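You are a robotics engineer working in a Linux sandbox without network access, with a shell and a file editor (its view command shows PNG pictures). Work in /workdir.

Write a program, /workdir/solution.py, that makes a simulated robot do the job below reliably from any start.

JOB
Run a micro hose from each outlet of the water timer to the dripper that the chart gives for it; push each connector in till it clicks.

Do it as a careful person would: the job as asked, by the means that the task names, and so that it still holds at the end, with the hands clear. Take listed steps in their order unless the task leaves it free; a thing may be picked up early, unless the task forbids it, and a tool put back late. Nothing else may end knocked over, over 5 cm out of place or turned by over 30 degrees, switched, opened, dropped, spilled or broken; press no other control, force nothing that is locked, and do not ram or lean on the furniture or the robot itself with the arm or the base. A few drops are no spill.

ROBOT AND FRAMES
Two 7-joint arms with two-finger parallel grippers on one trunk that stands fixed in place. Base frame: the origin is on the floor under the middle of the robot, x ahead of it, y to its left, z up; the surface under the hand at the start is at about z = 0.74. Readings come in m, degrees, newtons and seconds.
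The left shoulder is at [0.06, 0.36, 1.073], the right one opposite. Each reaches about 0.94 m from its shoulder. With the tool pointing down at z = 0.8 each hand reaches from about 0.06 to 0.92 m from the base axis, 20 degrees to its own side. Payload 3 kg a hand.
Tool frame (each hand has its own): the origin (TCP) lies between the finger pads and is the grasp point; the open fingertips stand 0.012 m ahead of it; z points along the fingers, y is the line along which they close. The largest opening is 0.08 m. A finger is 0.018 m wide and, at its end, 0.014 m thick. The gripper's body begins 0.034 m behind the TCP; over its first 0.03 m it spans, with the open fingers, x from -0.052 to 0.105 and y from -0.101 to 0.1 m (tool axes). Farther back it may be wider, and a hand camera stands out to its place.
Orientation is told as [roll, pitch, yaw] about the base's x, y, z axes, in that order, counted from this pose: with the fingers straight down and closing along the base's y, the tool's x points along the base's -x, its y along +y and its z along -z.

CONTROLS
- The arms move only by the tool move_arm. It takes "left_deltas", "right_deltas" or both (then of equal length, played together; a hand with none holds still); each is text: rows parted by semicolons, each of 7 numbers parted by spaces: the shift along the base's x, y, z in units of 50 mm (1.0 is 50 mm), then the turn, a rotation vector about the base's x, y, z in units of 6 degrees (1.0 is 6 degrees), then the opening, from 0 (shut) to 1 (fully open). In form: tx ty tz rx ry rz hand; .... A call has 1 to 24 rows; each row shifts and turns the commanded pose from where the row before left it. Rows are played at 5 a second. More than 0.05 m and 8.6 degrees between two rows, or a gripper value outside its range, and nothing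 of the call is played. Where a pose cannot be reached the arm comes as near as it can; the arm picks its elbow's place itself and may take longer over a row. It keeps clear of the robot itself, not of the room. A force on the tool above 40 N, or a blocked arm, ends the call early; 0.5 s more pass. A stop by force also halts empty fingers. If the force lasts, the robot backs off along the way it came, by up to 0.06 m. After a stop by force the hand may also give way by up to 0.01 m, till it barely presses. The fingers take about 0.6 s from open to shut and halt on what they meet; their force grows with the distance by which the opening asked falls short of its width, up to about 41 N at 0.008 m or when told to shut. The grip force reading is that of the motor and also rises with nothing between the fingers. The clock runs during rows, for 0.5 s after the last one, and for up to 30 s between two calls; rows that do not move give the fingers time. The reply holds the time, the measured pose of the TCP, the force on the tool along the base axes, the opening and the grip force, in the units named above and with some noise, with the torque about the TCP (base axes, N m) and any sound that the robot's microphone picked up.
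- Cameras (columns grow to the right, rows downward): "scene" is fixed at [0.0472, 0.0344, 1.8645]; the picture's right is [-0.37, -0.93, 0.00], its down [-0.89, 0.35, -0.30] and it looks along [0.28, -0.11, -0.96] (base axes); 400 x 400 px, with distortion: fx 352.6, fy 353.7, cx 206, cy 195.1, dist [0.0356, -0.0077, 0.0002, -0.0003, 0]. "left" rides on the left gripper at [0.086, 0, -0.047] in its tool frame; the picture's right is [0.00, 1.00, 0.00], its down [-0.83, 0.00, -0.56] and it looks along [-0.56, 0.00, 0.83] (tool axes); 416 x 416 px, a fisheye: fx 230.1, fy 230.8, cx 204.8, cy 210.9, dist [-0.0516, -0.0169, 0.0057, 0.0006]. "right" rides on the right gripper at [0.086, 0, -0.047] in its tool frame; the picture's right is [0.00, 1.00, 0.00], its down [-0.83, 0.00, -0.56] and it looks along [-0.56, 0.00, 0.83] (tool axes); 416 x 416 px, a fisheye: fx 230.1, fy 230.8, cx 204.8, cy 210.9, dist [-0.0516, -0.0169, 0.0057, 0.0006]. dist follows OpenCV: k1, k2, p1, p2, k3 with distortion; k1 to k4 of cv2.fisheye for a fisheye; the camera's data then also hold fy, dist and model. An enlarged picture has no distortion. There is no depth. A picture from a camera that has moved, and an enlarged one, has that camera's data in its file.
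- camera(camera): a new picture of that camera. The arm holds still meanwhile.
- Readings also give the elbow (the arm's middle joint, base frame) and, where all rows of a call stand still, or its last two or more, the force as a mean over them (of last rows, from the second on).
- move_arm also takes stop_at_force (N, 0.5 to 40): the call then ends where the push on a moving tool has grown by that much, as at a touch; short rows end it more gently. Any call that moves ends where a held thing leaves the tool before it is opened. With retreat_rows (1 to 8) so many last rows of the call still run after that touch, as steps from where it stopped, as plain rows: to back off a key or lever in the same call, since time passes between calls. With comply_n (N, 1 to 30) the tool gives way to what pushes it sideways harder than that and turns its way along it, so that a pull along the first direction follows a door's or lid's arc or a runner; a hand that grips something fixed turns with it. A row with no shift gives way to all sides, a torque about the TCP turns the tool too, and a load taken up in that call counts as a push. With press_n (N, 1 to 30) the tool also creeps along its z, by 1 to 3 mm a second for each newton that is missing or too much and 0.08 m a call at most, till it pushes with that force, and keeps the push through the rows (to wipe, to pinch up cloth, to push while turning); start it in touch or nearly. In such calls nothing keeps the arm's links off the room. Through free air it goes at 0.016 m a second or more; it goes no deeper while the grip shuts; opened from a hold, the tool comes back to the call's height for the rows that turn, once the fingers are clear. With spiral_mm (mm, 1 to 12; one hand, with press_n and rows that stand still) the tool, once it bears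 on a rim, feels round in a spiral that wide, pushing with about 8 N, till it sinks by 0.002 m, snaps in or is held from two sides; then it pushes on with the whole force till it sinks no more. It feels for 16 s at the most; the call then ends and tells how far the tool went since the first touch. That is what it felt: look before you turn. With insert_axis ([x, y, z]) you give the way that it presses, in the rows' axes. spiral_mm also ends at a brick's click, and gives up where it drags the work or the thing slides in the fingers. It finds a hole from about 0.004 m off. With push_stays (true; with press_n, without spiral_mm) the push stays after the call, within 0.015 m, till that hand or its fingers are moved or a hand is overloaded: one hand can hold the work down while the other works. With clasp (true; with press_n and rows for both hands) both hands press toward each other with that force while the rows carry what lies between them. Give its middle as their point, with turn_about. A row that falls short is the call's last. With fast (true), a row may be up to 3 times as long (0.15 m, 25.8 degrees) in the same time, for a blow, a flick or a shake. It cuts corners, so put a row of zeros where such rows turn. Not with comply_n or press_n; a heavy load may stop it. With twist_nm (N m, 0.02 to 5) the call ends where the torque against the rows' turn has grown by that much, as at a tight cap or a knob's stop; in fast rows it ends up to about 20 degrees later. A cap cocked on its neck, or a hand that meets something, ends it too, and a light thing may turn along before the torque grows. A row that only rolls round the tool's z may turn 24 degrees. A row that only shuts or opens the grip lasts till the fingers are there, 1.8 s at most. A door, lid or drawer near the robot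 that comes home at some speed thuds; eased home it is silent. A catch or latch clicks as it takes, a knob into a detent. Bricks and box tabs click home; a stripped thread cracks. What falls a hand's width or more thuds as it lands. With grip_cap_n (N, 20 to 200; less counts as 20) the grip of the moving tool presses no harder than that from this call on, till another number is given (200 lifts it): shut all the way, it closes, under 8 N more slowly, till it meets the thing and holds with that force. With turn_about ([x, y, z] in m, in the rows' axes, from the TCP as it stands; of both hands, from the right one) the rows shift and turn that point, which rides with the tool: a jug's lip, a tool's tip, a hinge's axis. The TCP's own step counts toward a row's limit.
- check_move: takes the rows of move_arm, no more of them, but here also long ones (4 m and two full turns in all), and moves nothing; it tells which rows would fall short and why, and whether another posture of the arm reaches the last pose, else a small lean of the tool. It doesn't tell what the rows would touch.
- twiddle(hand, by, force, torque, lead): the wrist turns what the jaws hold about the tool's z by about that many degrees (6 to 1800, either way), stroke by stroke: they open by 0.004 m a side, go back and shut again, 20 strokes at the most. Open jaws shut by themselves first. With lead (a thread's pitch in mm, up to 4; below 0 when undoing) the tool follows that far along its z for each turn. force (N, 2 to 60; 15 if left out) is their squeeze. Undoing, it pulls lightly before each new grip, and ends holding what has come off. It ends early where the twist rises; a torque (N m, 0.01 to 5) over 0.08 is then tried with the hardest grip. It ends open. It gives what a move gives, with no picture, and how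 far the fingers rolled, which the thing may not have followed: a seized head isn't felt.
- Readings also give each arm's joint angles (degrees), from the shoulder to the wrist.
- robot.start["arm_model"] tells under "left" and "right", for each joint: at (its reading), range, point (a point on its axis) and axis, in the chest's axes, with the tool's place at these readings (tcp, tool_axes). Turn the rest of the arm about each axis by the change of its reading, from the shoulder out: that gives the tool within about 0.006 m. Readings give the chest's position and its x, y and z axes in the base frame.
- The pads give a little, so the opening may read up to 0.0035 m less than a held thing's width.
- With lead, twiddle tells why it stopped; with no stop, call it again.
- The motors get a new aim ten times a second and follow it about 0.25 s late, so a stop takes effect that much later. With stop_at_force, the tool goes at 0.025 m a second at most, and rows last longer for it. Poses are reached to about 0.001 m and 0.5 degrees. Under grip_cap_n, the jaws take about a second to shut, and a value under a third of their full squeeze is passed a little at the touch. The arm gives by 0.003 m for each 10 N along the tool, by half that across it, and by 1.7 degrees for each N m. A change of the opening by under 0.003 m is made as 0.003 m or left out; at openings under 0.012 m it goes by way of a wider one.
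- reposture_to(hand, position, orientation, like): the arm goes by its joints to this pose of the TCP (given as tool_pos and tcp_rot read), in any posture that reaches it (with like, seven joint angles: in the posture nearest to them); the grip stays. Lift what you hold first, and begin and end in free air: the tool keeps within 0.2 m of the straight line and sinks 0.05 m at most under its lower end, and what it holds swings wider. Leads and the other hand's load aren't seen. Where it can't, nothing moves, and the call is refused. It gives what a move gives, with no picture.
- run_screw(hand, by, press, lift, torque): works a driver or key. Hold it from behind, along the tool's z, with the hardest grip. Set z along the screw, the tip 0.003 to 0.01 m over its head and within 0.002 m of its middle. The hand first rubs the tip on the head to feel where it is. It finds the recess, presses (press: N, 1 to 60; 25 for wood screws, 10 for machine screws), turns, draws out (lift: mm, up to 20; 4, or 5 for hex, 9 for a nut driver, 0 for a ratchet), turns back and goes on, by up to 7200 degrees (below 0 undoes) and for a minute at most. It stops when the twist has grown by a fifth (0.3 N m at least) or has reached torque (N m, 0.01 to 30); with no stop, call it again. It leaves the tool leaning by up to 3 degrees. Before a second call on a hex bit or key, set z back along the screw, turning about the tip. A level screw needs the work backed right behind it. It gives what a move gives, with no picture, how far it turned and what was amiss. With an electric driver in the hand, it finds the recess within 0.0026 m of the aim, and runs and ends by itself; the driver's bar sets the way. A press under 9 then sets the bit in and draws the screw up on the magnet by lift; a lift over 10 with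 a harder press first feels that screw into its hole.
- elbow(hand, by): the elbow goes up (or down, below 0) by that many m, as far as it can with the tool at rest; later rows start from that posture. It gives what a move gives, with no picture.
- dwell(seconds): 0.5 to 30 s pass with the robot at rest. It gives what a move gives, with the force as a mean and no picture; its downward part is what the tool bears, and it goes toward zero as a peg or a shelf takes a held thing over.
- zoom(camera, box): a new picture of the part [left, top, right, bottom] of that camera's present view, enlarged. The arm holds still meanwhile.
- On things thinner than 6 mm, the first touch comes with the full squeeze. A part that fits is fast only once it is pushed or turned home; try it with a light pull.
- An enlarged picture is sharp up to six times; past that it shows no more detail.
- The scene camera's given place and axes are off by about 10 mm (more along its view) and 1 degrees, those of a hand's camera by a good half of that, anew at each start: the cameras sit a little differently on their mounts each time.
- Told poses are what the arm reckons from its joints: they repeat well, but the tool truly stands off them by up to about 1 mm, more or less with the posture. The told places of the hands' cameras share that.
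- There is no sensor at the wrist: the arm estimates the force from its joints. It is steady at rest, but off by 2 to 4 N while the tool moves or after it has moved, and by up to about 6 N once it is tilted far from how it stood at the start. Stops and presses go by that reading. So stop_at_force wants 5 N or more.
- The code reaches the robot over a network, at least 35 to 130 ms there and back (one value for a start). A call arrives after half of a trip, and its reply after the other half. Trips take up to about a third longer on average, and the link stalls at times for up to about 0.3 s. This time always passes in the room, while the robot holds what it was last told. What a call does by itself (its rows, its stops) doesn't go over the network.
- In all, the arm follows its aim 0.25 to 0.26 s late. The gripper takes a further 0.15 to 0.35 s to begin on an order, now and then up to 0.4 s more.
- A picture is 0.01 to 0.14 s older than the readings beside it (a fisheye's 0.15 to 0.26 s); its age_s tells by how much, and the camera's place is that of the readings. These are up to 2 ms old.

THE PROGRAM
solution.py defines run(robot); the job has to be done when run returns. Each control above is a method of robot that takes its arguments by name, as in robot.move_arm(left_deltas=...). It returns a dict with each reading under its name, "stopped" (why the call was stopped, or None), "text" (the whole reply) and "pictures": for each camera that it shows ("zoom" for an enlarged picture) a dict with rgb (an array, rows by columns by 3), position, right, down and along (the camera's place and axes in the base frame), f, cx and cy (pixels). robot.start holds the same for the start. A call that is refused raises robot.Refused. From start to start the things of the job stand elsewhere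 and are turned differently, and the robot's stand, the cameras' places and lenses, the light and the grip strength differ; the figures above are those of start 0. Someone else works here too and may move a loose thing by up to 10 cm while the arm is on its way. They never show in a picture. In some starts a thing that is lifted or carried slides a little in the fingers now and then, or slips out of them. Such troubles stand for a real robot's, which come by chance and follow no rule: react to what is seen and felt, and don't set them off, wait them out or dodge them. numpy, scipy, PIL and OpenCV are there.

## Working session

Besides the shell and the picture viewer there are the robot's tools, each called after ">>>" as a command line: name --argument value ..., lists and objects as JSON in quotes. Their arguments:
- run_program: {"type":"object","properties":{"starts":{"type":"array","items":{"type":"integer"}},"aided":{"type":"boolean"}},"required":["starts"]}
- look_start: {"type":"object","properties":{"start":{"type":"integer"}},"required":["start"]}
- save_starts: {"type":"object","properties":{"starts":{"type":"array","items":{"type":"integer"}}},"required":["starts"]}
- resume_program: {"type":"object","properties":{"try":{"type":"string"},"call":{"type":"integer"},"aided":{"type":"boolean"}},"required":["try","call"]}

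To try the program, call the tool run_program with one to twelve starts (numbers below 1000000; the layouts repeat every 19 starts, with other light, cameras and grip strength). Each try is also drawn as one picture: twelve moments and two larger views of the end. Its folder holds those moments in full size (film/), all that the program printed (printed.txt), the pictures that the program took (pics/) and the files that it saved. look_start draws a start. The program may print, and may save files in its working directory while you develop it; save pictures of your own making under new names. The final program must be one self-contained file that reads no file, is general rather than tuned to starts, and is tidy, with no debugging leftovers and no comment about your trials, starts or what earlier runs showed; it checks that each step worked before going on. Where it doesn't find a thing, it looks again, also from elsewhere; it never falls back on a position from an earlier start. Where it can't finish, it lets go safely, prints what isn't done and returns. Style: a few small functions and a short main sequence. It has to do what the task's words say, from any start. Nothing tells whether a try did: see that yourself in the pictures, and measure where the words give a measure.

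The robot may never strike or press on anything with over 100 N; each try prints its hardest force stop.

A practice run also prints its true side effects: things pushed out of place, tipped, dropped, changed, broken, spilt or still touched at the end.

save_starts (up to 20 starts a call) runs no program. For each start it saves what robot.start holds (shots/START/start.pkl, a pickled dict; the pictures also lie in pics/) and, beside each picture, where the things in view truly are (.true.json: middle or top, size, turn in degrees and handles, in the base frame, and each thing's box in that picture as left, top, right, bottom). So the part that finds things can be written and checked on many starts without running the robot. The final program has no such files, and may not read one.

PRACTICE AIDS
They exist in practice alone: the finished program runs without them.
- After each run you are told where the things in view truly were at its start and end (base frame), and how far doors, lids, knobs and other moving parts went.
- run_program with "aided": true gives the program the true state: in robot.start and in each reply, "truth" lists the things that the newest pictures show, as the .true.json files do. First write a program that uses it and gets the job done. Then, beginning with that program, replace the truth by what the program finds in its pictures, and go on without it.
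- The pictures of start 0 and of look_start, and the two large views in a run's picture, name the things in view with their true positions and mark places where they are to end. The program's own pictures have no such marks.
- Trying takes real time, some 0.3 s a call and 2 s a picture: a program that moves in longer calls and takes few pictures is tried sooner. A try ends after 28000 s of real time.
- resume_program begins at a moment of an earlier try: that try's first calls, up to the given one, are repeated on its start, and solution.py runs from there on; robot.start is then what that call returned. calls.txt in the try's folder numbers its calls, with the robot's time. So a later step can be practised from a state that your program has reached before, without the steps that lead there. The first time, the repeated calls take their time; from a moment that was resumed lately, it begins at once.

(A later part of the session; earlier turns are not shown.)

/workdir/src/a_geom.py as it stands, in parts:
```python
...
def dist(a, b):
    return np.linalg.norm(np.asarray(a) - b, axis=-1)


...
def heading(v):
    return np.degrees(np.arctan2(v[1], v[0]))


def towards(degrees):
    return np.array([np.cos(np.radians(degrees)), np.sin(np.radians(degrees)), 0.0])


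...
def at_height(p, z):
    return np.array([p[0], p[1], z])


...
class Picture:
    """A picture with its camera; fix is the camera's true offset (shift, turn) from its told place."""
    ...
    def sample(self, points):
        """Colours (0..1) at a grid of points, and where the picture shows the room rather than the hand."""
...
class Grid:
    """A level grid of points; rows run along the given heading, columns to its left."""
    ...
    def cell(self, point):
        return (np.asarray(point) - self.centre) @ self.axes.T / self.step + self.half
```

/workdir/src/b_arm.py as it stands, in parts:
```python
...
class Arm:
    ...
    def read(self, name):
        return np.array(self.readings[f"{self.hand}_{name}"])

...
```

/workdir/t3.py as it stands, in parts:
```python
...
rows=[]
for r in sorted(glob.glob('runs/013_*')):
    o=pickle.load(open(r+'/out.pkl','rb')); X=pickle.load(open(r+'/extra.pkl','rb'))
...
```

View /workdir/v/a.png

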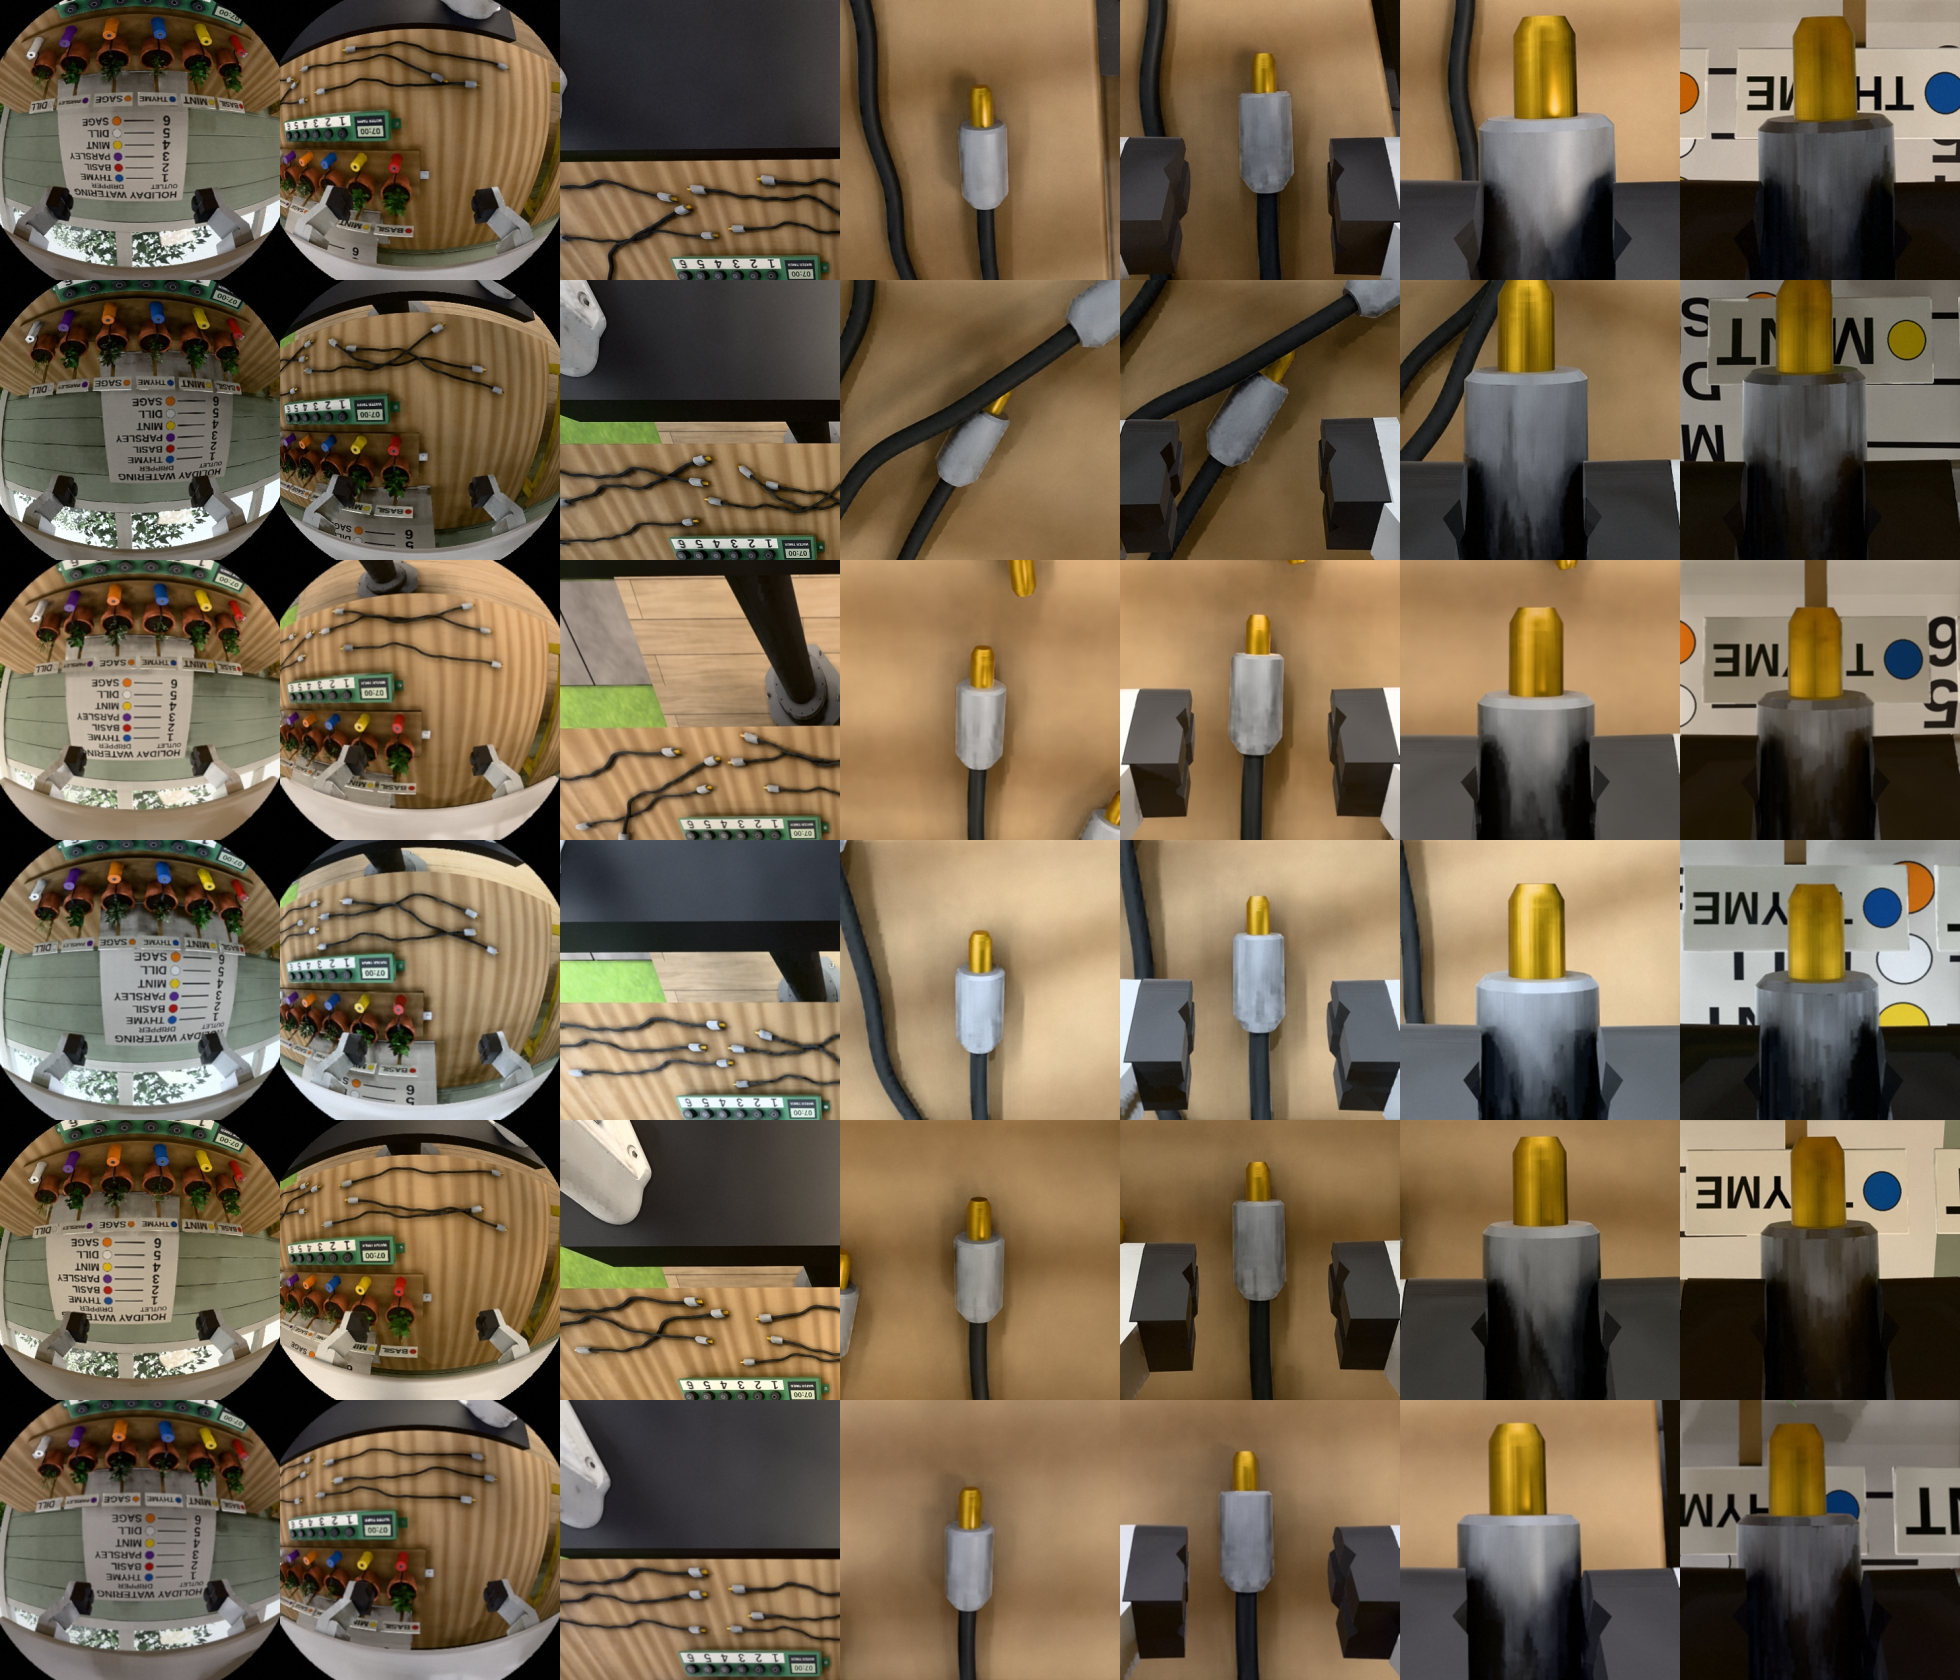

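```bash
cd /workdir; cat > dv.py <<'EOF'
import pickle,glob,time,sys
for f in sorted(glob.glob('src/[a-w]_*.py')): exec(compile(open(f).read(),f,'exec'))
np.set_printoptions(precision=4,suppress=True,linewidth=200)
def load(r):
    o=pickle.load(open(r+'/out.pkl','rb')); X=pickle.load(open(r+'/extra.pkl','rb'))
    return [Picture(d,X['fix'][d['hand']] if 'fix' in X and 'hand' in d else d.get('fix',np.zeros(6))) for d in o],X
def bgr(rgb): return np.ascontiguousarray((np.clip(rgb,0,1)*255).astype(np.uint8)[:,:,::-1])
EOF
cat > t4.py <<'EOF'
exec(open('dv.py').read())
ims=[]
for r in sorted(glob.glob('runs/013_*')):
    P,X=load(r); S=X['S']; c=S[:6].mean(0); yaw=heading(S[0]-S[5])-90; n,u=towards(yaw),towards(yaw+90)
    print(r,c,round(yaw,1),'drip',[(round((s-c)@n,4),round((s-c)@u,4),round(s[2],4)) for s in S[[6,8,9,11]]], dist(S[0],S[5])/5)
    g=Grid(at_height(c-0.05*n,0.742),(0.25,0.7),0.0015,yaw)
    a,sa=P[X['over'][0]].sample(g.points); b,sb=P[X['over'][3]].sample(g.points)
    im=bgr(np.where(((g.points-c)@u>0)[...,None],a*sa[...,None],b*sb[...,None]))
    for s in np.arange(-0.3,0.21,0.05):
        y=int(g.cell(c+s*n)[0]); cv2.line(im,(0,y),(14,y),(0,255,255)); cv2.putText(im,'%.2f'%s,(16,y+4),0,.35,(0,255,255))
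    for s in np.arange(-0.6,0.61,0.1):
        x=int(g.cell(c+s*u)[1]); cv2.line(im,(x,0),(x,12),(0,255,255)); cv2.putText(im,'%.1f'%s,(x,22),0,.35,(0,255,255))
    ims.append(im)
cv2.imwrite('v/a.png',np.vstack([np.hstack(ims[k:k+2]) for k in(0,2,4)]))
EOF
python3 t4.py
```

```text
runs/013_start0 [ 0.4175 -0.05    0.7834] 0.0 drip [(np.float64(0.0737), np.float64(0.228), np.float64(0.7958)), (np.float64(0.0724), np.float64(0.0453), np.float64(0.7992)), (np.float64(0.0723), np.float64(-0.0452), np.float64(0.7994)), (np.float64(0.0799), np.float64(-0.2124), np.float64(0.7944))] 0.04213181997617043
runs/013_start1 [ 0.4687 -0.1505  0.784 ] -0.1 drip [(np.float64(0.0703), np.float64(0.3164), np.float64(0.799)), (np.float64(0.0717), np.float64(0.1344), np.float64(0.8003)), (np.float64(0.0716), np.float64(0.0448), np.float64(0.8002)), (np.float64(0.0721), np.float64(-0.135), np.float64(0.7982))] 0.04179541930941644
runs/013_start11 [ 0.6685 -0.0508  0.7846] -0.2 drip [(np.float64(0.0749), np.float64(0.2317), np.float64(0.8111)), (np.float64(0.0716), np.float64(0.0447), np.float64(0.8005)), (np.float64(0.0717), np.float64(-0.0448), np.float64(0.8001)), (np.float64(0.0758), np.float64(-0.2399), np.float64(0.8062))] 0.04184620199036321
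runs/013_start12 [ 0.5181 -0.0997  0.7852] 0.0 drip [(np.float64(0.0718), np.float64(0.2234), np.float64(0.7996)), (np.float64(0.0716), np.float64(0.0447), np.float64(0.8007)), (np.float64(0.0717), np.float64(-0.0447), np.float64(0.8007)), (np.float64(0.0719), np.float64(-0.2244), np.float64(0.8001))] 0.041645140190894894
runs/013_start16 [ 0.4689 -0.1998  0.783 ] 0.3 drip [(np.float64(0.0732), np.float64(0.2274), np.float64(0.7968)), (np.float64(0.0722), np.float64(0.045), np.float64(0.7992)), (np.float64(0.0722), np.float64(-0.0453), np.float64(0.7992)), (np.float64(0.0797), np.float64(-0.2097), np.float64(0.796))] 0.0420690238571377
runs/013_start8 [ 0.4179 -0.1012  0.7836] -0.1 drip [(np.float64(0.0711), np.float64(0.2232), np.float64(0.8019)), (np.float64(0.0723), np.float64(0.0453), np.float64(0.7997)), (np.float64(0.0723), np.float64(-0.045), np.float64(0.7996)), (np.float64(0.0746), np.float64(-0.2293), np.float64(0.7946))] 0.04196630243984599
```

View /workdir/v/a.png

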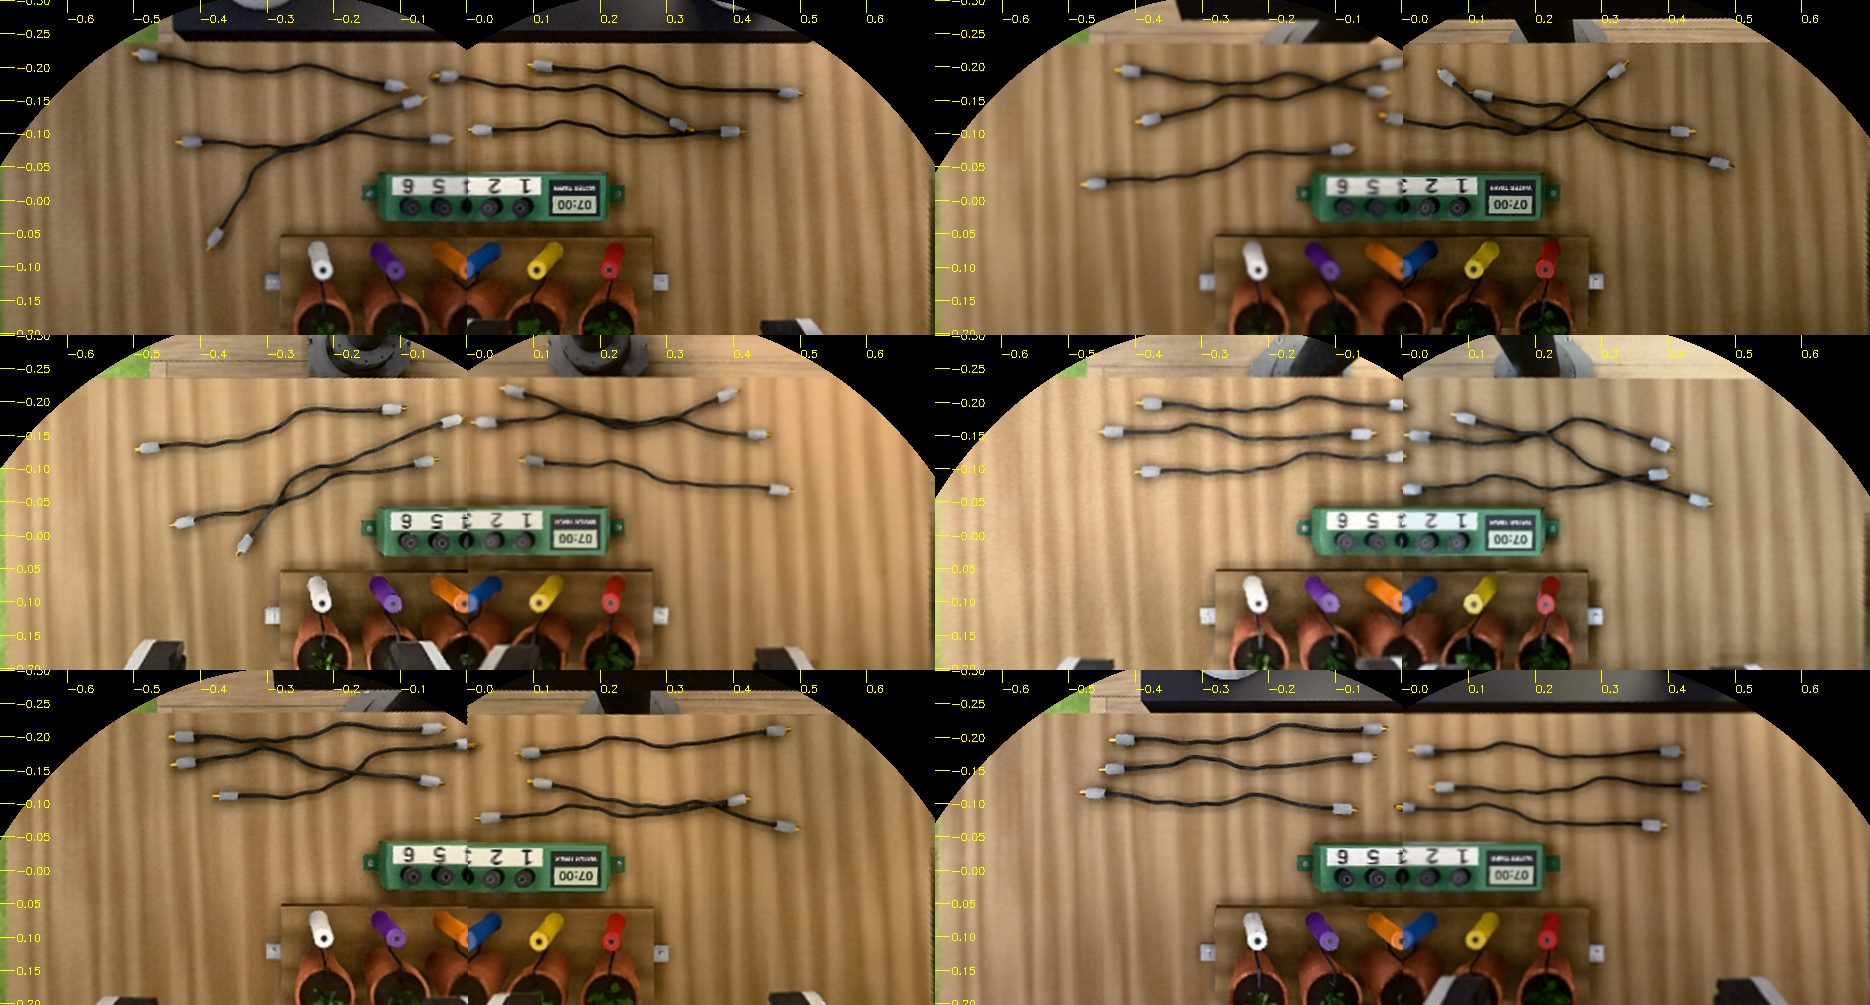

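```bash
cd /workdir && ls && ls runs && cat src/a_geom.py src/b_arm.py
```

```text
dv.py
e1.py
e1h.py
e2.py
e2h.py
e3.py
exp_head.py
mk.sh
pics
runs
sheet.py
shots
solution.py
src
start0
t1.py
t2.py
t3.py
t4.py
v
002_start3
003_start3
004_start3
005_start3
006_start11
006_start16
006_start5
006_start8
007_start3
008_start3
009_start3
010_start3
011_start3
012_start3
013_start0
013_start1
013_start11
013_start12
013_start16
013_start8
"""Run a micro hose from each outlet of the water timer to the dripper that the chart gives for it."""
import cv2
import numpy as np
from scipy import ndimage
from scipy.optimize import least_squares, linear_sum_assignment
from scipy.spatial.transform import Rotation

# ---------------------------------------------------------------- measures (m)
TABLE = 0.74
OUTLET_TOP, OUTLET_PITCH = 0.043, 0.042
DRIPPER_TOP, DRIPPER_PITCH = 0.059, 0.090
BARREL_R, BARREL, PIN_R, PIN = 0.007, 0.027, 0.003, 0.010
HOSE_R, HOSE = 0.003, 0.35
JAW = 0.08
CAMERA_AT = np.array([0.0858, 0.0, -0.0474])
CAMERA_AXES = np.array([[0, -0.8268, -0.5625], [1, 0, 0], [0, -0.5625, 0.8268]])
UP = np.array([0.0, 0.0, 1.0])
DOWNWARD = np.diag([-1.0, 1.0, -1.0])
HANDS = ("left", "right")


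class Trouble(Exception):
    """A step did not work."""


# ---------------------------------------------------------------- geometry
def unit(v):
    v = np.asarray(v, float)
    return v / np.maximum(np.linalg.norm(v, axis=-1, keepdims=True), 1e-12)


def dist(a, b):
    return np.linalg.norm(np.asarray(a) - b, axis=-1)


def turn(axis, degrees):
    return Rotation.from_rotvec(unit(axis) * np.radians(degrees)).as_matrix()


def heading(v):
    return np.degrees(np.arctan2(v[1], v[0]))


def towards(degrees):
    return np.array([np.cos(np.radians(degrees)), np.sin(np.radians(degrees)), 0.0])


def wrap(degrees):
    return (degrees + 180) % 360 - 180


def attitude(yaw, lean=0.0):
    """Tool axes; the fingers point down and, by lean degrees, away from the camera's side."""
    return turn(UP, yaw) @ turn([0, 1, 0], -lean) @ DOWNWARD


def at_height(p, z):
    return np.array([p[0], p[1], z])


def meet(origins, directions):
    """The point nearest to some rays."""
    across = [np.eye(3) - np.outer(d, d) for d in directions]
    return np.linalg.solve(sum(across), sum(a @ o for a, o in zip(across, origins)))


class Picture:
    """A picture with its camera; fix is the camera's true offset (shift, turn) from its told place."""

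    def __init__(self, data, fix):
        self.data, self.fix = data, fix
        self.rgb = data.get("rgb")
        self.focal = np.array([data["f"], data.get("fy", data["f"])])
        self.middle = np.array([data["cx"], data["cy"]])
        self.fisheye = data.get("model") == "fisheye"
        self.told_axes = np.stack([data["right"], data["down"], data["along"]], 1)

    @property
    def position(self):
        return self.data["position"] + self.told_axes @ self.fix[:3]

    @property
    def axes(self):
        return self.told_axes @ Rotation.from_rotvec(self.fix[3:]).as_matrix()

    def _bend(self, angle):
        return 1 + sum(k * angle ** (2 * i + 2) for i, k in enumerate(self.data["dist"]))

    def project(self, points):
        c = (np.asarray(points) - self.position) @ self.axes
        if self.fisheye:
            r = np.maximum(np.linalg.norm(c[..., :2], axis=-1), 1e-9)
            angle = np.minimum(np.arctan2(r, c[..., 2]), 1.5)
            scale = angle * self._bend(angle) / r
        else:
            scale = 1 / np.maximum(c[..., 2], 1e-6)
        return self.middle + self.focal * c[..., :2] * scale[..., None]

    def rays(self, pixels):
        xy = (np.asarray(pixels) - self.middle) / self.focal
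        if self.fisheye:
            r = angle = np.maximum(np.linalg.norm(xy, axis=-1, keepdims=True), 1e-9)
            for _ in range(12):
                angle = r / self._bend(angle)
            xy = xy * np.tan(angle) / r
        return unit(np.concatenate([xy, np.ones_like(xy[..., :1])], -1)) @ self.axes.T

    def on_level(self, pixels, z):
        d = self.rays(pixels)
        return self.position + d * ((z - self.position[2]) / d[..., 2:])

    def sample(self, points):
        """Colours (0..1) at a grid of points, and where the picture shows the room rather than the hand."""
        uv = self.project(points).astype(np.float32)
        rgb = cv2.remap(self.rgb, uv[..., 0], uv[..., 1], cv2.INTER_CUBIC, borderMode=cv2.BORDER_REPLICATE)
        c = unit((points - self.position) @ self.axes)
        seen = (uv.min(-1) >= 0) & (uv.max(-1) <= self.rgb.shape[0] - 1) & (c[..., 1] < 0.58 * c[..., 2] + 0.1)
        if self.fisheye:
            seen &= c[..., 2] > 0.6
        return rgb.astype(np.float32) / 255, seen


class Grid:
    """A level grid of points; rows run along the given heading, columns to its left."""

    def __init__(self, centre, half, step, yaw=0.0):
        self.centre, self.step = np.asarray(centre, float), step
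        self.axes = np.stack([towards(yaw), towards(yaw + 90)])
        self.half = np.round(np.broadcast_to(half, 2) / step).astype(int)
        self.points = self.point(np.moveaxis(np.indices(2 * self.half + 1), 0, -1))

    def point(self, cell):
        return self.centre + (np.asarray(cell) - self.half) * self.step @ self.axes

    def cell(self, point):
        return (np.asarray(point) - self.centre) @ self.axes.T / self.step + self.half


# ---------------------------------------------------------------- arms
class Arm:
    """One arm with its gripper and camera; all arms share the latest readings."""

    def __init__(self, robot, hand, readings):
        self.robot, self.hand, self.readings = robot, hand, readings
        self.side = 1 if hand == "left" else -1
        self.fix = np.zeros(6)
        self.lens = robot.camera(camera=hand)["pictures"][hand]
        self.opening = JAW
        self.aim = self.pose

    def read(self, name):
        return np.array(self.readings[f"{self.hand}_{name}"])

    @property
    def pose(self):
        return self.read("tool_pos"), Rotation.from_euler("xyz", self.read("tcp_rot"), degrees=True).as_matrix() @ DOWNWARD

    def call(self, control, **arguments):
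        reply = getattr(self.robot, control)(**arguments)
        self.readings.update(reply)
        return reply

    def rows(self, poses, step):
        """Rows of move_arm through the poses, from the present aim on."""
        rows, (p0, r0) = [], self.aim
        for p, r in poses:
            shift, spin = p - p0, Rotation.from_matrix(r @ r0.T).as_rotvec(degrees=True)
            n = int(max(1, np.ceil(np.linalg.norm(shift) / step), np.ceil(np.linalg.norm(spin) / 8)))
            rows += [[*(shift / n / 0.05), *(spin / n / 6), self.opening / JAW]] * n
            p0, r0 = p, r
        return [" ".join(f"{v:.5f}" for v in row) for row in rows]

    def move(self, *poses, opening=None, step=0.04, rest=1, **options):
        """Go through the poses (position, axes); returns whether the last one was reached."""
        if opening is not None:
            self.opening = opening
        poses = [(np.asarray(p, float), r) for p, r in poses] or [self.aim]
        rows = self.rows(poses + poses[-1:] * rest, step)
        for i in range(0, len(rows), 24):
            reply = self.call("move_arm", **{self.hand + "_deltas": ";".join(rows[i:i + 24])}, **options)
            if reply["stopped"]:
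                break
        (p, r), self.aim = self.pose, poses[-1]
        reached = not reply["stopped"] and dist(p, self.aim[0]) < 0.004 and np.trace(r.T @ self.aim[1]) > 2.997
        if not reached:
            self.aim = self.pose
        return reached

    def camera(self):
        """The hand camera as it stands now, without a picture."""
        p, r = self.pose
        right, down, along = (r @ CAMERA_AXES).T
        return Picture({**self.lens, "position": p + r @ CAMERA_AT, "right": right, "down": down, "along": along}, self.fix)

    def look(self, points=None, margin=0.0):
        """A picture of the whole view, or an enlarged one of the points and a margin round them."""
        if points is None:
            return Picture(self.robot.camera(camera=self.hand)["pictures"][self.hand], self.fix)
        camera, points = self.camera(), np.atleast_2d(points)
        uv = camera.project(points)
        pad = camera.focal[0] * margin / dist(points, camera.position)[:, None]
        low, high = (uv - pad).min(0), (uv + pad).max(0)
        size = camera.rgb.shape[0]
        half = np.clip((high - low).max() / 2, size / 12, size / 3)
        middle = np.clip((low + high) / 2, half, size - half)
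        box = [float(v) for v in (*(middle - half), *(middle + half))]
        return Picture(self.robot.zoom(camera=self.hand, box=box)["pictures"]["zoom"], self.fix)
```

```bash
cd /workdir && cat src/c_sockets.py src/x_dev.py mk.sh e1h.py e2h.py e3.py dv.py sheet.py
```

```text
# ---------------------------------------------------------------- sockets
def hue_sat_val(rgb):
    return np.moveaxis(cv2.cvtColor(np.ascontiguousarray(rgb, np.float32), cv2.COLOR_RGB2HSV), -1, 0)


def find_timer(picture):
    """Middle and heading (towards the drippers) of the long blue-green body, or None."""
    grid = Grid([0.55, 0, TABLE + 0.033], (0.4, 0.6), 0.002)
    rgb, seen = picture.sample(grid.points)
    hue, sat, val = hue_sat_val(rgb)
    green = seen & (hue > 122) & (hue < 185) & (sat > 0.25) & (val > 0.08)
    green = cv2.morphologyEx(green.astype(np.uint8), cv2.MORPH_CLOSE, np.ones((7, 7), np.uint8))
    for outline in sorted(cv2.findContours(green, cv2.RETR_EXTERNAL, cv2.CHAIN_APPROX_NONE)[0], key=len, reverse=True):
        corners = grid.point(cv2.boxPoints(cv2.minAreaRect(outline))[:, ::-1])
        short, long = sorted(corners[1:3] - corners[:2], key=np.linalg.norm)
        if 0.045 < np.linalg.norm(short) < 0.11 and 0.28 < np.linalg.norm(long) < 0.44:
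            return corners.mean(0), heading(short * np.sign(short[0]))
    return None


def ring_scores(picture, grid, dark_top):
    """For each grid point, how well it is the middle of a dark hole in a light ring: (all round, on average)."""
    rgb, seen = picture.sample(grid.points)
    light = rgb.min(-1)
    n = int(0.007 / grid.step)
    rows, columns = np.mgrid[-n:n + 1, -n:n + 1] * grid.step
    radius, angle = np.hypot(rows, columns), np.arctan2(rows, columns)
    ring, outside = (np.exp(-((radius - r) / 0.0005) ** 2) for r in (0.0041, 0.0062))
    hole = 1 / (1 + np.exp((radius - 0.003) / 0.0002))
    sectors = []
    for a in np.arange(8) * np.pi / 4:
        part = np.exp(6 * np.cos(angle - a))
        on, within, beyond = (cv2.filter2D(light, -1, k * part / (k * part).sum()) for k in (ring, hole, outside))
        sectors.append(on - (np.maximum(within, beyond) if dark_top else within))
    return np.min(sectors, 0) * seen, np.mean(sectors, 0) * seen


def find_hole(picture, guess, reach, dark_top):
    """Pixel of the socket's hole near the guess, or None."""
    grid = Grid(guess, reach + 0.007, 0.0003)
    if not picture.sample(grid.points[::8, ::8])[1].all():
        return None
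    weakest, mean = ring_scores(picture, grid, dark_top)
    weakest = weakest * (dist(grid.points, guess) < reach)
    cell = np.unravel_index(weakest.argmax(), weakest.shape)
    if weakest[cell] < 0.035:
        return None
    near = dist(grid.points, grid.points[cell]) < 0.0015
    weight = np.maximum(mean - 0.7 * mean[near].max(), 0) * near
    return picture.project(grid.point(ndimage.center_of_mass(weight)))


def find_row(pictures, centre, half, yaw, pitch, dark_top):
    """Six evenly spaced holes near the centre, from left to right, or None."""
    grid = Grid(centre, half, 0.0005, yaw)
    score = np.max([ring_scores(p, grid, dark_top)[0] for p in pictures], 0)
    score = np.clip(ndimage.maximum_filter(score, 15), 0, 0.15)[::4, ::4]
    cells = np.indices(score.shape).astype(float)
    best = (0, None)
    for swing in np.arange(-6, 6.1, 1.0):
        steps = np.outer(np.arange(2.5, -3, -1) * pitch / (4 * grid.step), towards(90 + swing)[:2])
        found = np.sort([ndimage.map_coordinates(score, cells + s[:, None, None], order=0) for s in steps], 0)
        total = ndimage.uniform_filter(found.sum(0) + 3 * found[0], 2)
        if total.max() > best[0]:
            best = total.max(), grid.point(4 * (np.unravel_index(total.argmax(), total.shape) + steps))
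    return best[1] if best[0] > 0.4 else None


def adjust(sightings, sockets, fixes):
    """Fit the sockets' places and the hand cameras' offsets, in place, to (picture, socket, pixel) sightings."""
    guess = sockets.copy()

    def errors(x):
        sockets[:] = x[:sockets.size].reshape(-1, 3)
        for fix, values in zip(fixes, x[sockets.size:].reshape(-1, 6)):
            fix[:] = values
        misses = []
        for picture, seen, pixels in sightings:
            scale = dist(sockets[seen], picture.position) / picture.focal[0] / 0.0005
            misses.append(((picture.project(sockets[seen]) - pixels) * scale[:, None]).ravel())
        leash = [np.concatenate([fix[:3] / 0.008, fix[3:] / 0.015]) for fix in fixes]
        return np.concatenate(misses + leash + [(sockets - guess).ravel() / 0.03])

    fit = least_squares(errors, np.concatenate([sockets.ravel(), *fixes]), loss="cauchy", x_scale=0.001)
    return errors(fit.x)


import pickle, time
np.set_printoptions(precision=4, suppress=True, linewidth=200)
LOG, PICS = [], []
def log(*a):
    LOG.append(' '.join(str(x) for x in a))
_look = Arm.look
def _look2(self, *a, **k):
    p = _look(self, *a, **k); d = dict(p.data); d.update(fix=self.fix.copy(), tag=self.hand[0]+' %.0f' % self.readings['time_s'], pose=self.pose, hand=self.hand, opening=self.opening); PICS.append(d); p.index = len(PICS)-1
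    return p
Arm.look = _look2
_call = Arm.call
NCALL=[0]
def _call2(self, control, **k):
    r = _call(self, control, **k); h = self.hand
    if 'time_s' in r:
        extra = [l for l in r['text'].split('\n') if not l.startswith(('left_', 'right_', 'chest', 'time_s', 'left joints', 'right joints'))]
        log('   ', control[:4], h[0], r['time_s'], r[h+'_tool_pos'], r[h+'_tcp_rot'], 'F', r[h+'_force'], 'w', r[h+'_grip_width'], 'q', [int(round(v)) for v in r[h+'_joint angles']], extra or '')
    return r
Arm.call = _call2
def scene(robot, box=None):
    r = robot.camera(camera='scene') if box is None else robot.zoom(camera='scene', box=[float(v) for v in box])
    d = dict(list(r['pictures'].values())[0]); d['tag'] = 'scene'; PICS.append(d)
def dump(**extra):
    pickle.dump(PICS, open('out.pkl', 'wb')); open('log.txt', 'w').write('\n'.join(LOG)+'\n'); pickle.dump(extra, open('extra.pkl', 'wb'))
cat src/a_geom.py src/b_arm.py src/c_sockets.py src/x_dev.py "$@" > solution.py
def survey(robot):
    readings=dict(robot.start); arms=[Arm(robot,h,readings) for h in HANDS]; L,R=arms
    park=lambda a:a.move(([0.42,a.side*0.45,1.08],attitude(0)))
    park(L); R.move(([0.5,-0.08,1.08],attitude(0)))
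    c,yaw=find_timer(R.look()); log(c,yaw)
    n,u=towards(yaw),towards(yaw+90)
    c=c-0.044*u+0.014*n
    R.move((at_height(c+0.02*n,1.03),attitude(yaw,-10)))
    pics=[R.look([at_height(c+0.04*n+s*0.18*u,0.79)],0.11) for s in(1,0,-1)]
    o=find_row(pics,at_height(c,TABLE+OUTLET_TOP),(0.04,0.17),yaw,OUTLET_PITCH,True)
    d=find_row(pics,at_height(c+0.075*n,TABLE+DRIPPER_TOP),(0.06,0.32),yaw,DRIPPER_PITCH,False)
    S=np.vstack([o,d]); sight=[]
    def see(p,reach):
        px=[find_hole(p,s,reach,k<6) for k,s in enumerate(S)]; i=[k for k in range(12) if px[k] is not None]
        log('seen',i)
        if i: sight.append((p,i,np.array([px[k] for k in i])))
    for p in pics: see(p,0.008)
    m=S.mean(0)
    for a in(R,L):
        if a is L: park(R)
        for dy,lean,rng in[(55,0,0.27),(-55,0,0.27),(0,25,0.2),(0,-10,0.25)]:
            r=attitude(yaw+dy,lean); view=r@CAMERA_AXES@unit([0,-0.2,1])
            a.move((m-view*rng-r@CAMERA_AT,r))
            see(a.look([m],0.1),0.016)
        e=adjust(sight,S,[L.fix,R.fix]); log('rms',np.sqrt(np.mean(e**2))*0.5,np.abs(e).max()*0.5,L.fix,R.fix)
    sight2=[]
    for p,_,_ in sight:
        px=[find_hole(p,s,0.004,k<6) for k,s in enumerate(S)]; i=[k for k in range(12) if px[k] is not None]
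        if i: sight2.append((p,i,np.array([px[k] for k in i])))
    e=adjust(sight2,S,[L.fix,R.fix]); log('rms',np.sqrt(np.mean(e**2))*0.5,np.abs(e).max()*0.5,L.fix,R.fix)
    return L,R,S
S=np.array([[0.4685,-0.0448-0.0422*i,0.7826] for i in range(6)]+[[0.5407,0.075-0.0902*i,0.799] for i in range(6)])
def setup(robot):
    readings=dict(robot.dwell(seconds=0.5)); L,R=[Arm(robot,h,readings) for h in HANDS]
    L.fix[:]=[-0.0002,-0.0022,-0.0052,-0.0024,-0.0034,0.0025]; R.fix[:]=[0.0054,-0.0013,0.0039,-0.0089,-0.0079,-0.0074]
    for a in(L,R): a.opening=JAW if a.read('grip_width')>0.05 else 0.03 if a.read('grip_width')>0.016 else 0
    return L,R
def pick(a,c,d,th=45):
    d=unit(d); front=np.array(c)+d*0.0065
    r=attitude(heading(-d),-th); tcp=at_height(front-d*0.017,0.7565)
    a.move((at_height(tcp,0.92),attitude(heading(-d))),(tcp+0.05*UP,r),opening=0.03)
    a.move((tcp,r),step=0.012)
    a.move(opening=0,rest=0)
    tip=r.T@(at_height(front+d*PIN,0.7472)-tcp)
    a.move((tcp+0.13*UP,r),(tcp+0.15*UP,attitude(heading(-d))))
    return tip
def plug(a,tip,s,yaw=0,lean=45,off=(0,0,0),n=25):
    r=attitude(yaw,lean); p=s-r@tip+off
    a.move((at_height(p-0.05*towards(yaw),0.92),attitude(yaw)),(p+0.04*UP,r))
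    a.look([s,s+0.06*UP],0.01)
    a.move((p+0.003*UP,r),step=0.012)
    a.look([s+0.012*UP],0.02)
    rep=a.call('move_arm',**{a.hand+'_deltas':'0 0 0 0 0 0 0;'*2+'0 0 0 0 0 0 0'},press_n=n,spiral_mm=4,insert_axis=[0,0,-1])
    a.aim=a.pose; log('sunk',(p-a.pose[0])*1000, [k for k in rep if not k.startswith(('left','right','chest'))])
    a.look([s+0.012*UP],0.02)
    a.move(opening=0.024,rest=0)
    a.look([s+0.012*UP],0.02)
    p=a.aim[0]
    a.move((p-0.04*r[:,2],r),step=0.012)
    a.move((p-0.12*r[:,2]+0.06*UP,r))
def run(robot):
  X={}
  try:
    L,R,S=survey(robot); X.update(S=S,fix={'left':L.fix,'right':R.fix})
    c=S[:6].mean(0); yaw=heading(S[0]-S[5])-90; n,u=towards(yaw),towards(yaw+90)
    park=lambda a:a.move(([0.42,a.side*0.45,1.08],attitude(0)))
    L.move((at_height(c-0.02*n,1.05),attitude(yaw,45))); X['chart']=L.look().index
    X['over']=[]; X['truth']={}
    L.move((at_height(c-0.02*n+0.27*u,1.02),attitude(yaw,-15)))
    R.move((at_height(c-0.02*n-0.27*u,1.02),attitude(yaw,-15)))
    for a in(L,R):
        X['over'].append(a.look().index)
        for k in(0.12,0.38):
            X['over'].append(a.look([at_height(c-0.13*n+a.side*k*u,0.747)],0.15).index)
        for t in robot.camera(camera=a.hand)['truth']:
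            if t['name']=='hose connector': X['truth'][tuple(t['centre'])]=t
    park(R)
    C=[t for t in X['truth'].values() if abs((np.array(t['centre'])-c)@u)<0.2 and abs(wrap(2*t['yaw']))<50 and t['centre'][2]<0.7475]
    C=sorted(C,key=lambda t:t['centre'][0])
    H=[t for t in robot.start['truth'] if t['name']=='micro hose']
    for t in C:
        p=np.array(t['centre']); e=min([q for h in H for q in h['corners']],key=lambda q:dist(q,p))
        d=towards(t['yaw']+90); d*=np.sign(d@(p-e))
        if d[1]<0 and dist(e,p)<0.025: break
    X['pick']=(p,d); a=L
    front=p+d*0.0085; r=attitude(heading(-d),-45); tcp=at_height(front-d*0.018,0.7565)
    path=[(at_height(tcp,0.9),attitude(heading(-d))),(tcp+0.04*UP,r),(tcp,r),(tcp+0.15*UP,r),(S[8]+0.03*UP,attitude(yaw,45)),([1.2,0,0.9],attitude(0))]
    rows=[]; p0,r0=a.aim
    for p1,r1 in path:
        rows.append(' '.join('%.4f'%v for v in[*((p1-p0)/0.05),*(Rotation.from_matrix(r1@r0.T).as_rotvec(degrees=True)/6),0.4])); p0,r0=p1,r1
    rep=robot.check_move(left_deltas=';'.join(rows)); log({k:v for k,v in rep.items() if k!='truth'})
    a.move(path[0],opening=0.028); X['close']=[a.look([p],0.04).index]
    a.move(path[1]); X['close'].append(a.look([p],0.035).index)
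    a.move(path[2],step=0.012); a.move(opening=0,rest=0)
    X['hand']=[]
    for pose in[None,path[3],(S[8]+0.1*UP-0.1*n,attitude(yaw,45))]:
        if pose: a.move(pose)
        q,r=a.pose; X['hand'].append(a.look([q+r@[0.007,0,0.019]],0.01).index)
        X.setdefault('ht',[]).append([t for t in robot.camera(camera='left')['truth'] if t['name']=='hose connector' and dist(t['centre'],q)<0.03])
  finally: dump(**X)
import pickle,glob,time,sys
for f in sorted(glob.glob('src/[a-w]_*.py')): exec(compile(open(f).read(),f,'exec'))
np.set_printoptions(precision=4,suppress=True,linewidth=200)
def load(r):
    o=pickle.load(open(r+'/out.pkl','rb')); X=pickle.load(open(r+'/extra.pkl','rb'))
    return [Picture(d,X['fix'][d['hand']] if 'fix' in X and 'hand' in d else d.get('fix',np.zeros(6))) for d in o],X
def bgr(rgb): return np.ascontiguousarray((np.clip(rgb,0,1)*255).astype(np.uint8)[:,:,::-1])
import sys,pickle,cv2,numpy as np,glob
run=sorted(glob.glob('runs/*'))[-1] if sys.argv[1]=='last' else glob.glob('runs/%03d_*'%int(sys.argv[1]))[0]
o=pickle.load(open(run+'/out.pkl','rb'))
size=int(sys.argv[2]) if len(sys.argv)>2 else 416
cols=int(sys.argv[3]) if len(sys.argv)>3 else 4
idx=[int(a) for a in sys.argv[4].split(',')] if len(sys.argv)>4 else range(len(o))
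ims=[]
for i in idx:
    p=o[i]; im=cv2.resize(p['rgb'][:,:,::-1],(size,size),interpolation=cv2.INTER_CUBIC)
    cv2.putText(im,'%d %s'%(i,p.get('tag','')),(4,16),0,.55,(0,255,255),2); ims.append(im)
while len(ims)%cols: ims.append(ims[0]*0)
cv2.imwrite('v/a.png',np.vstack([np.hstack(ims[k:k+cols]) for k in range(0,len(ims),cols)])); print(run,len(o))
```

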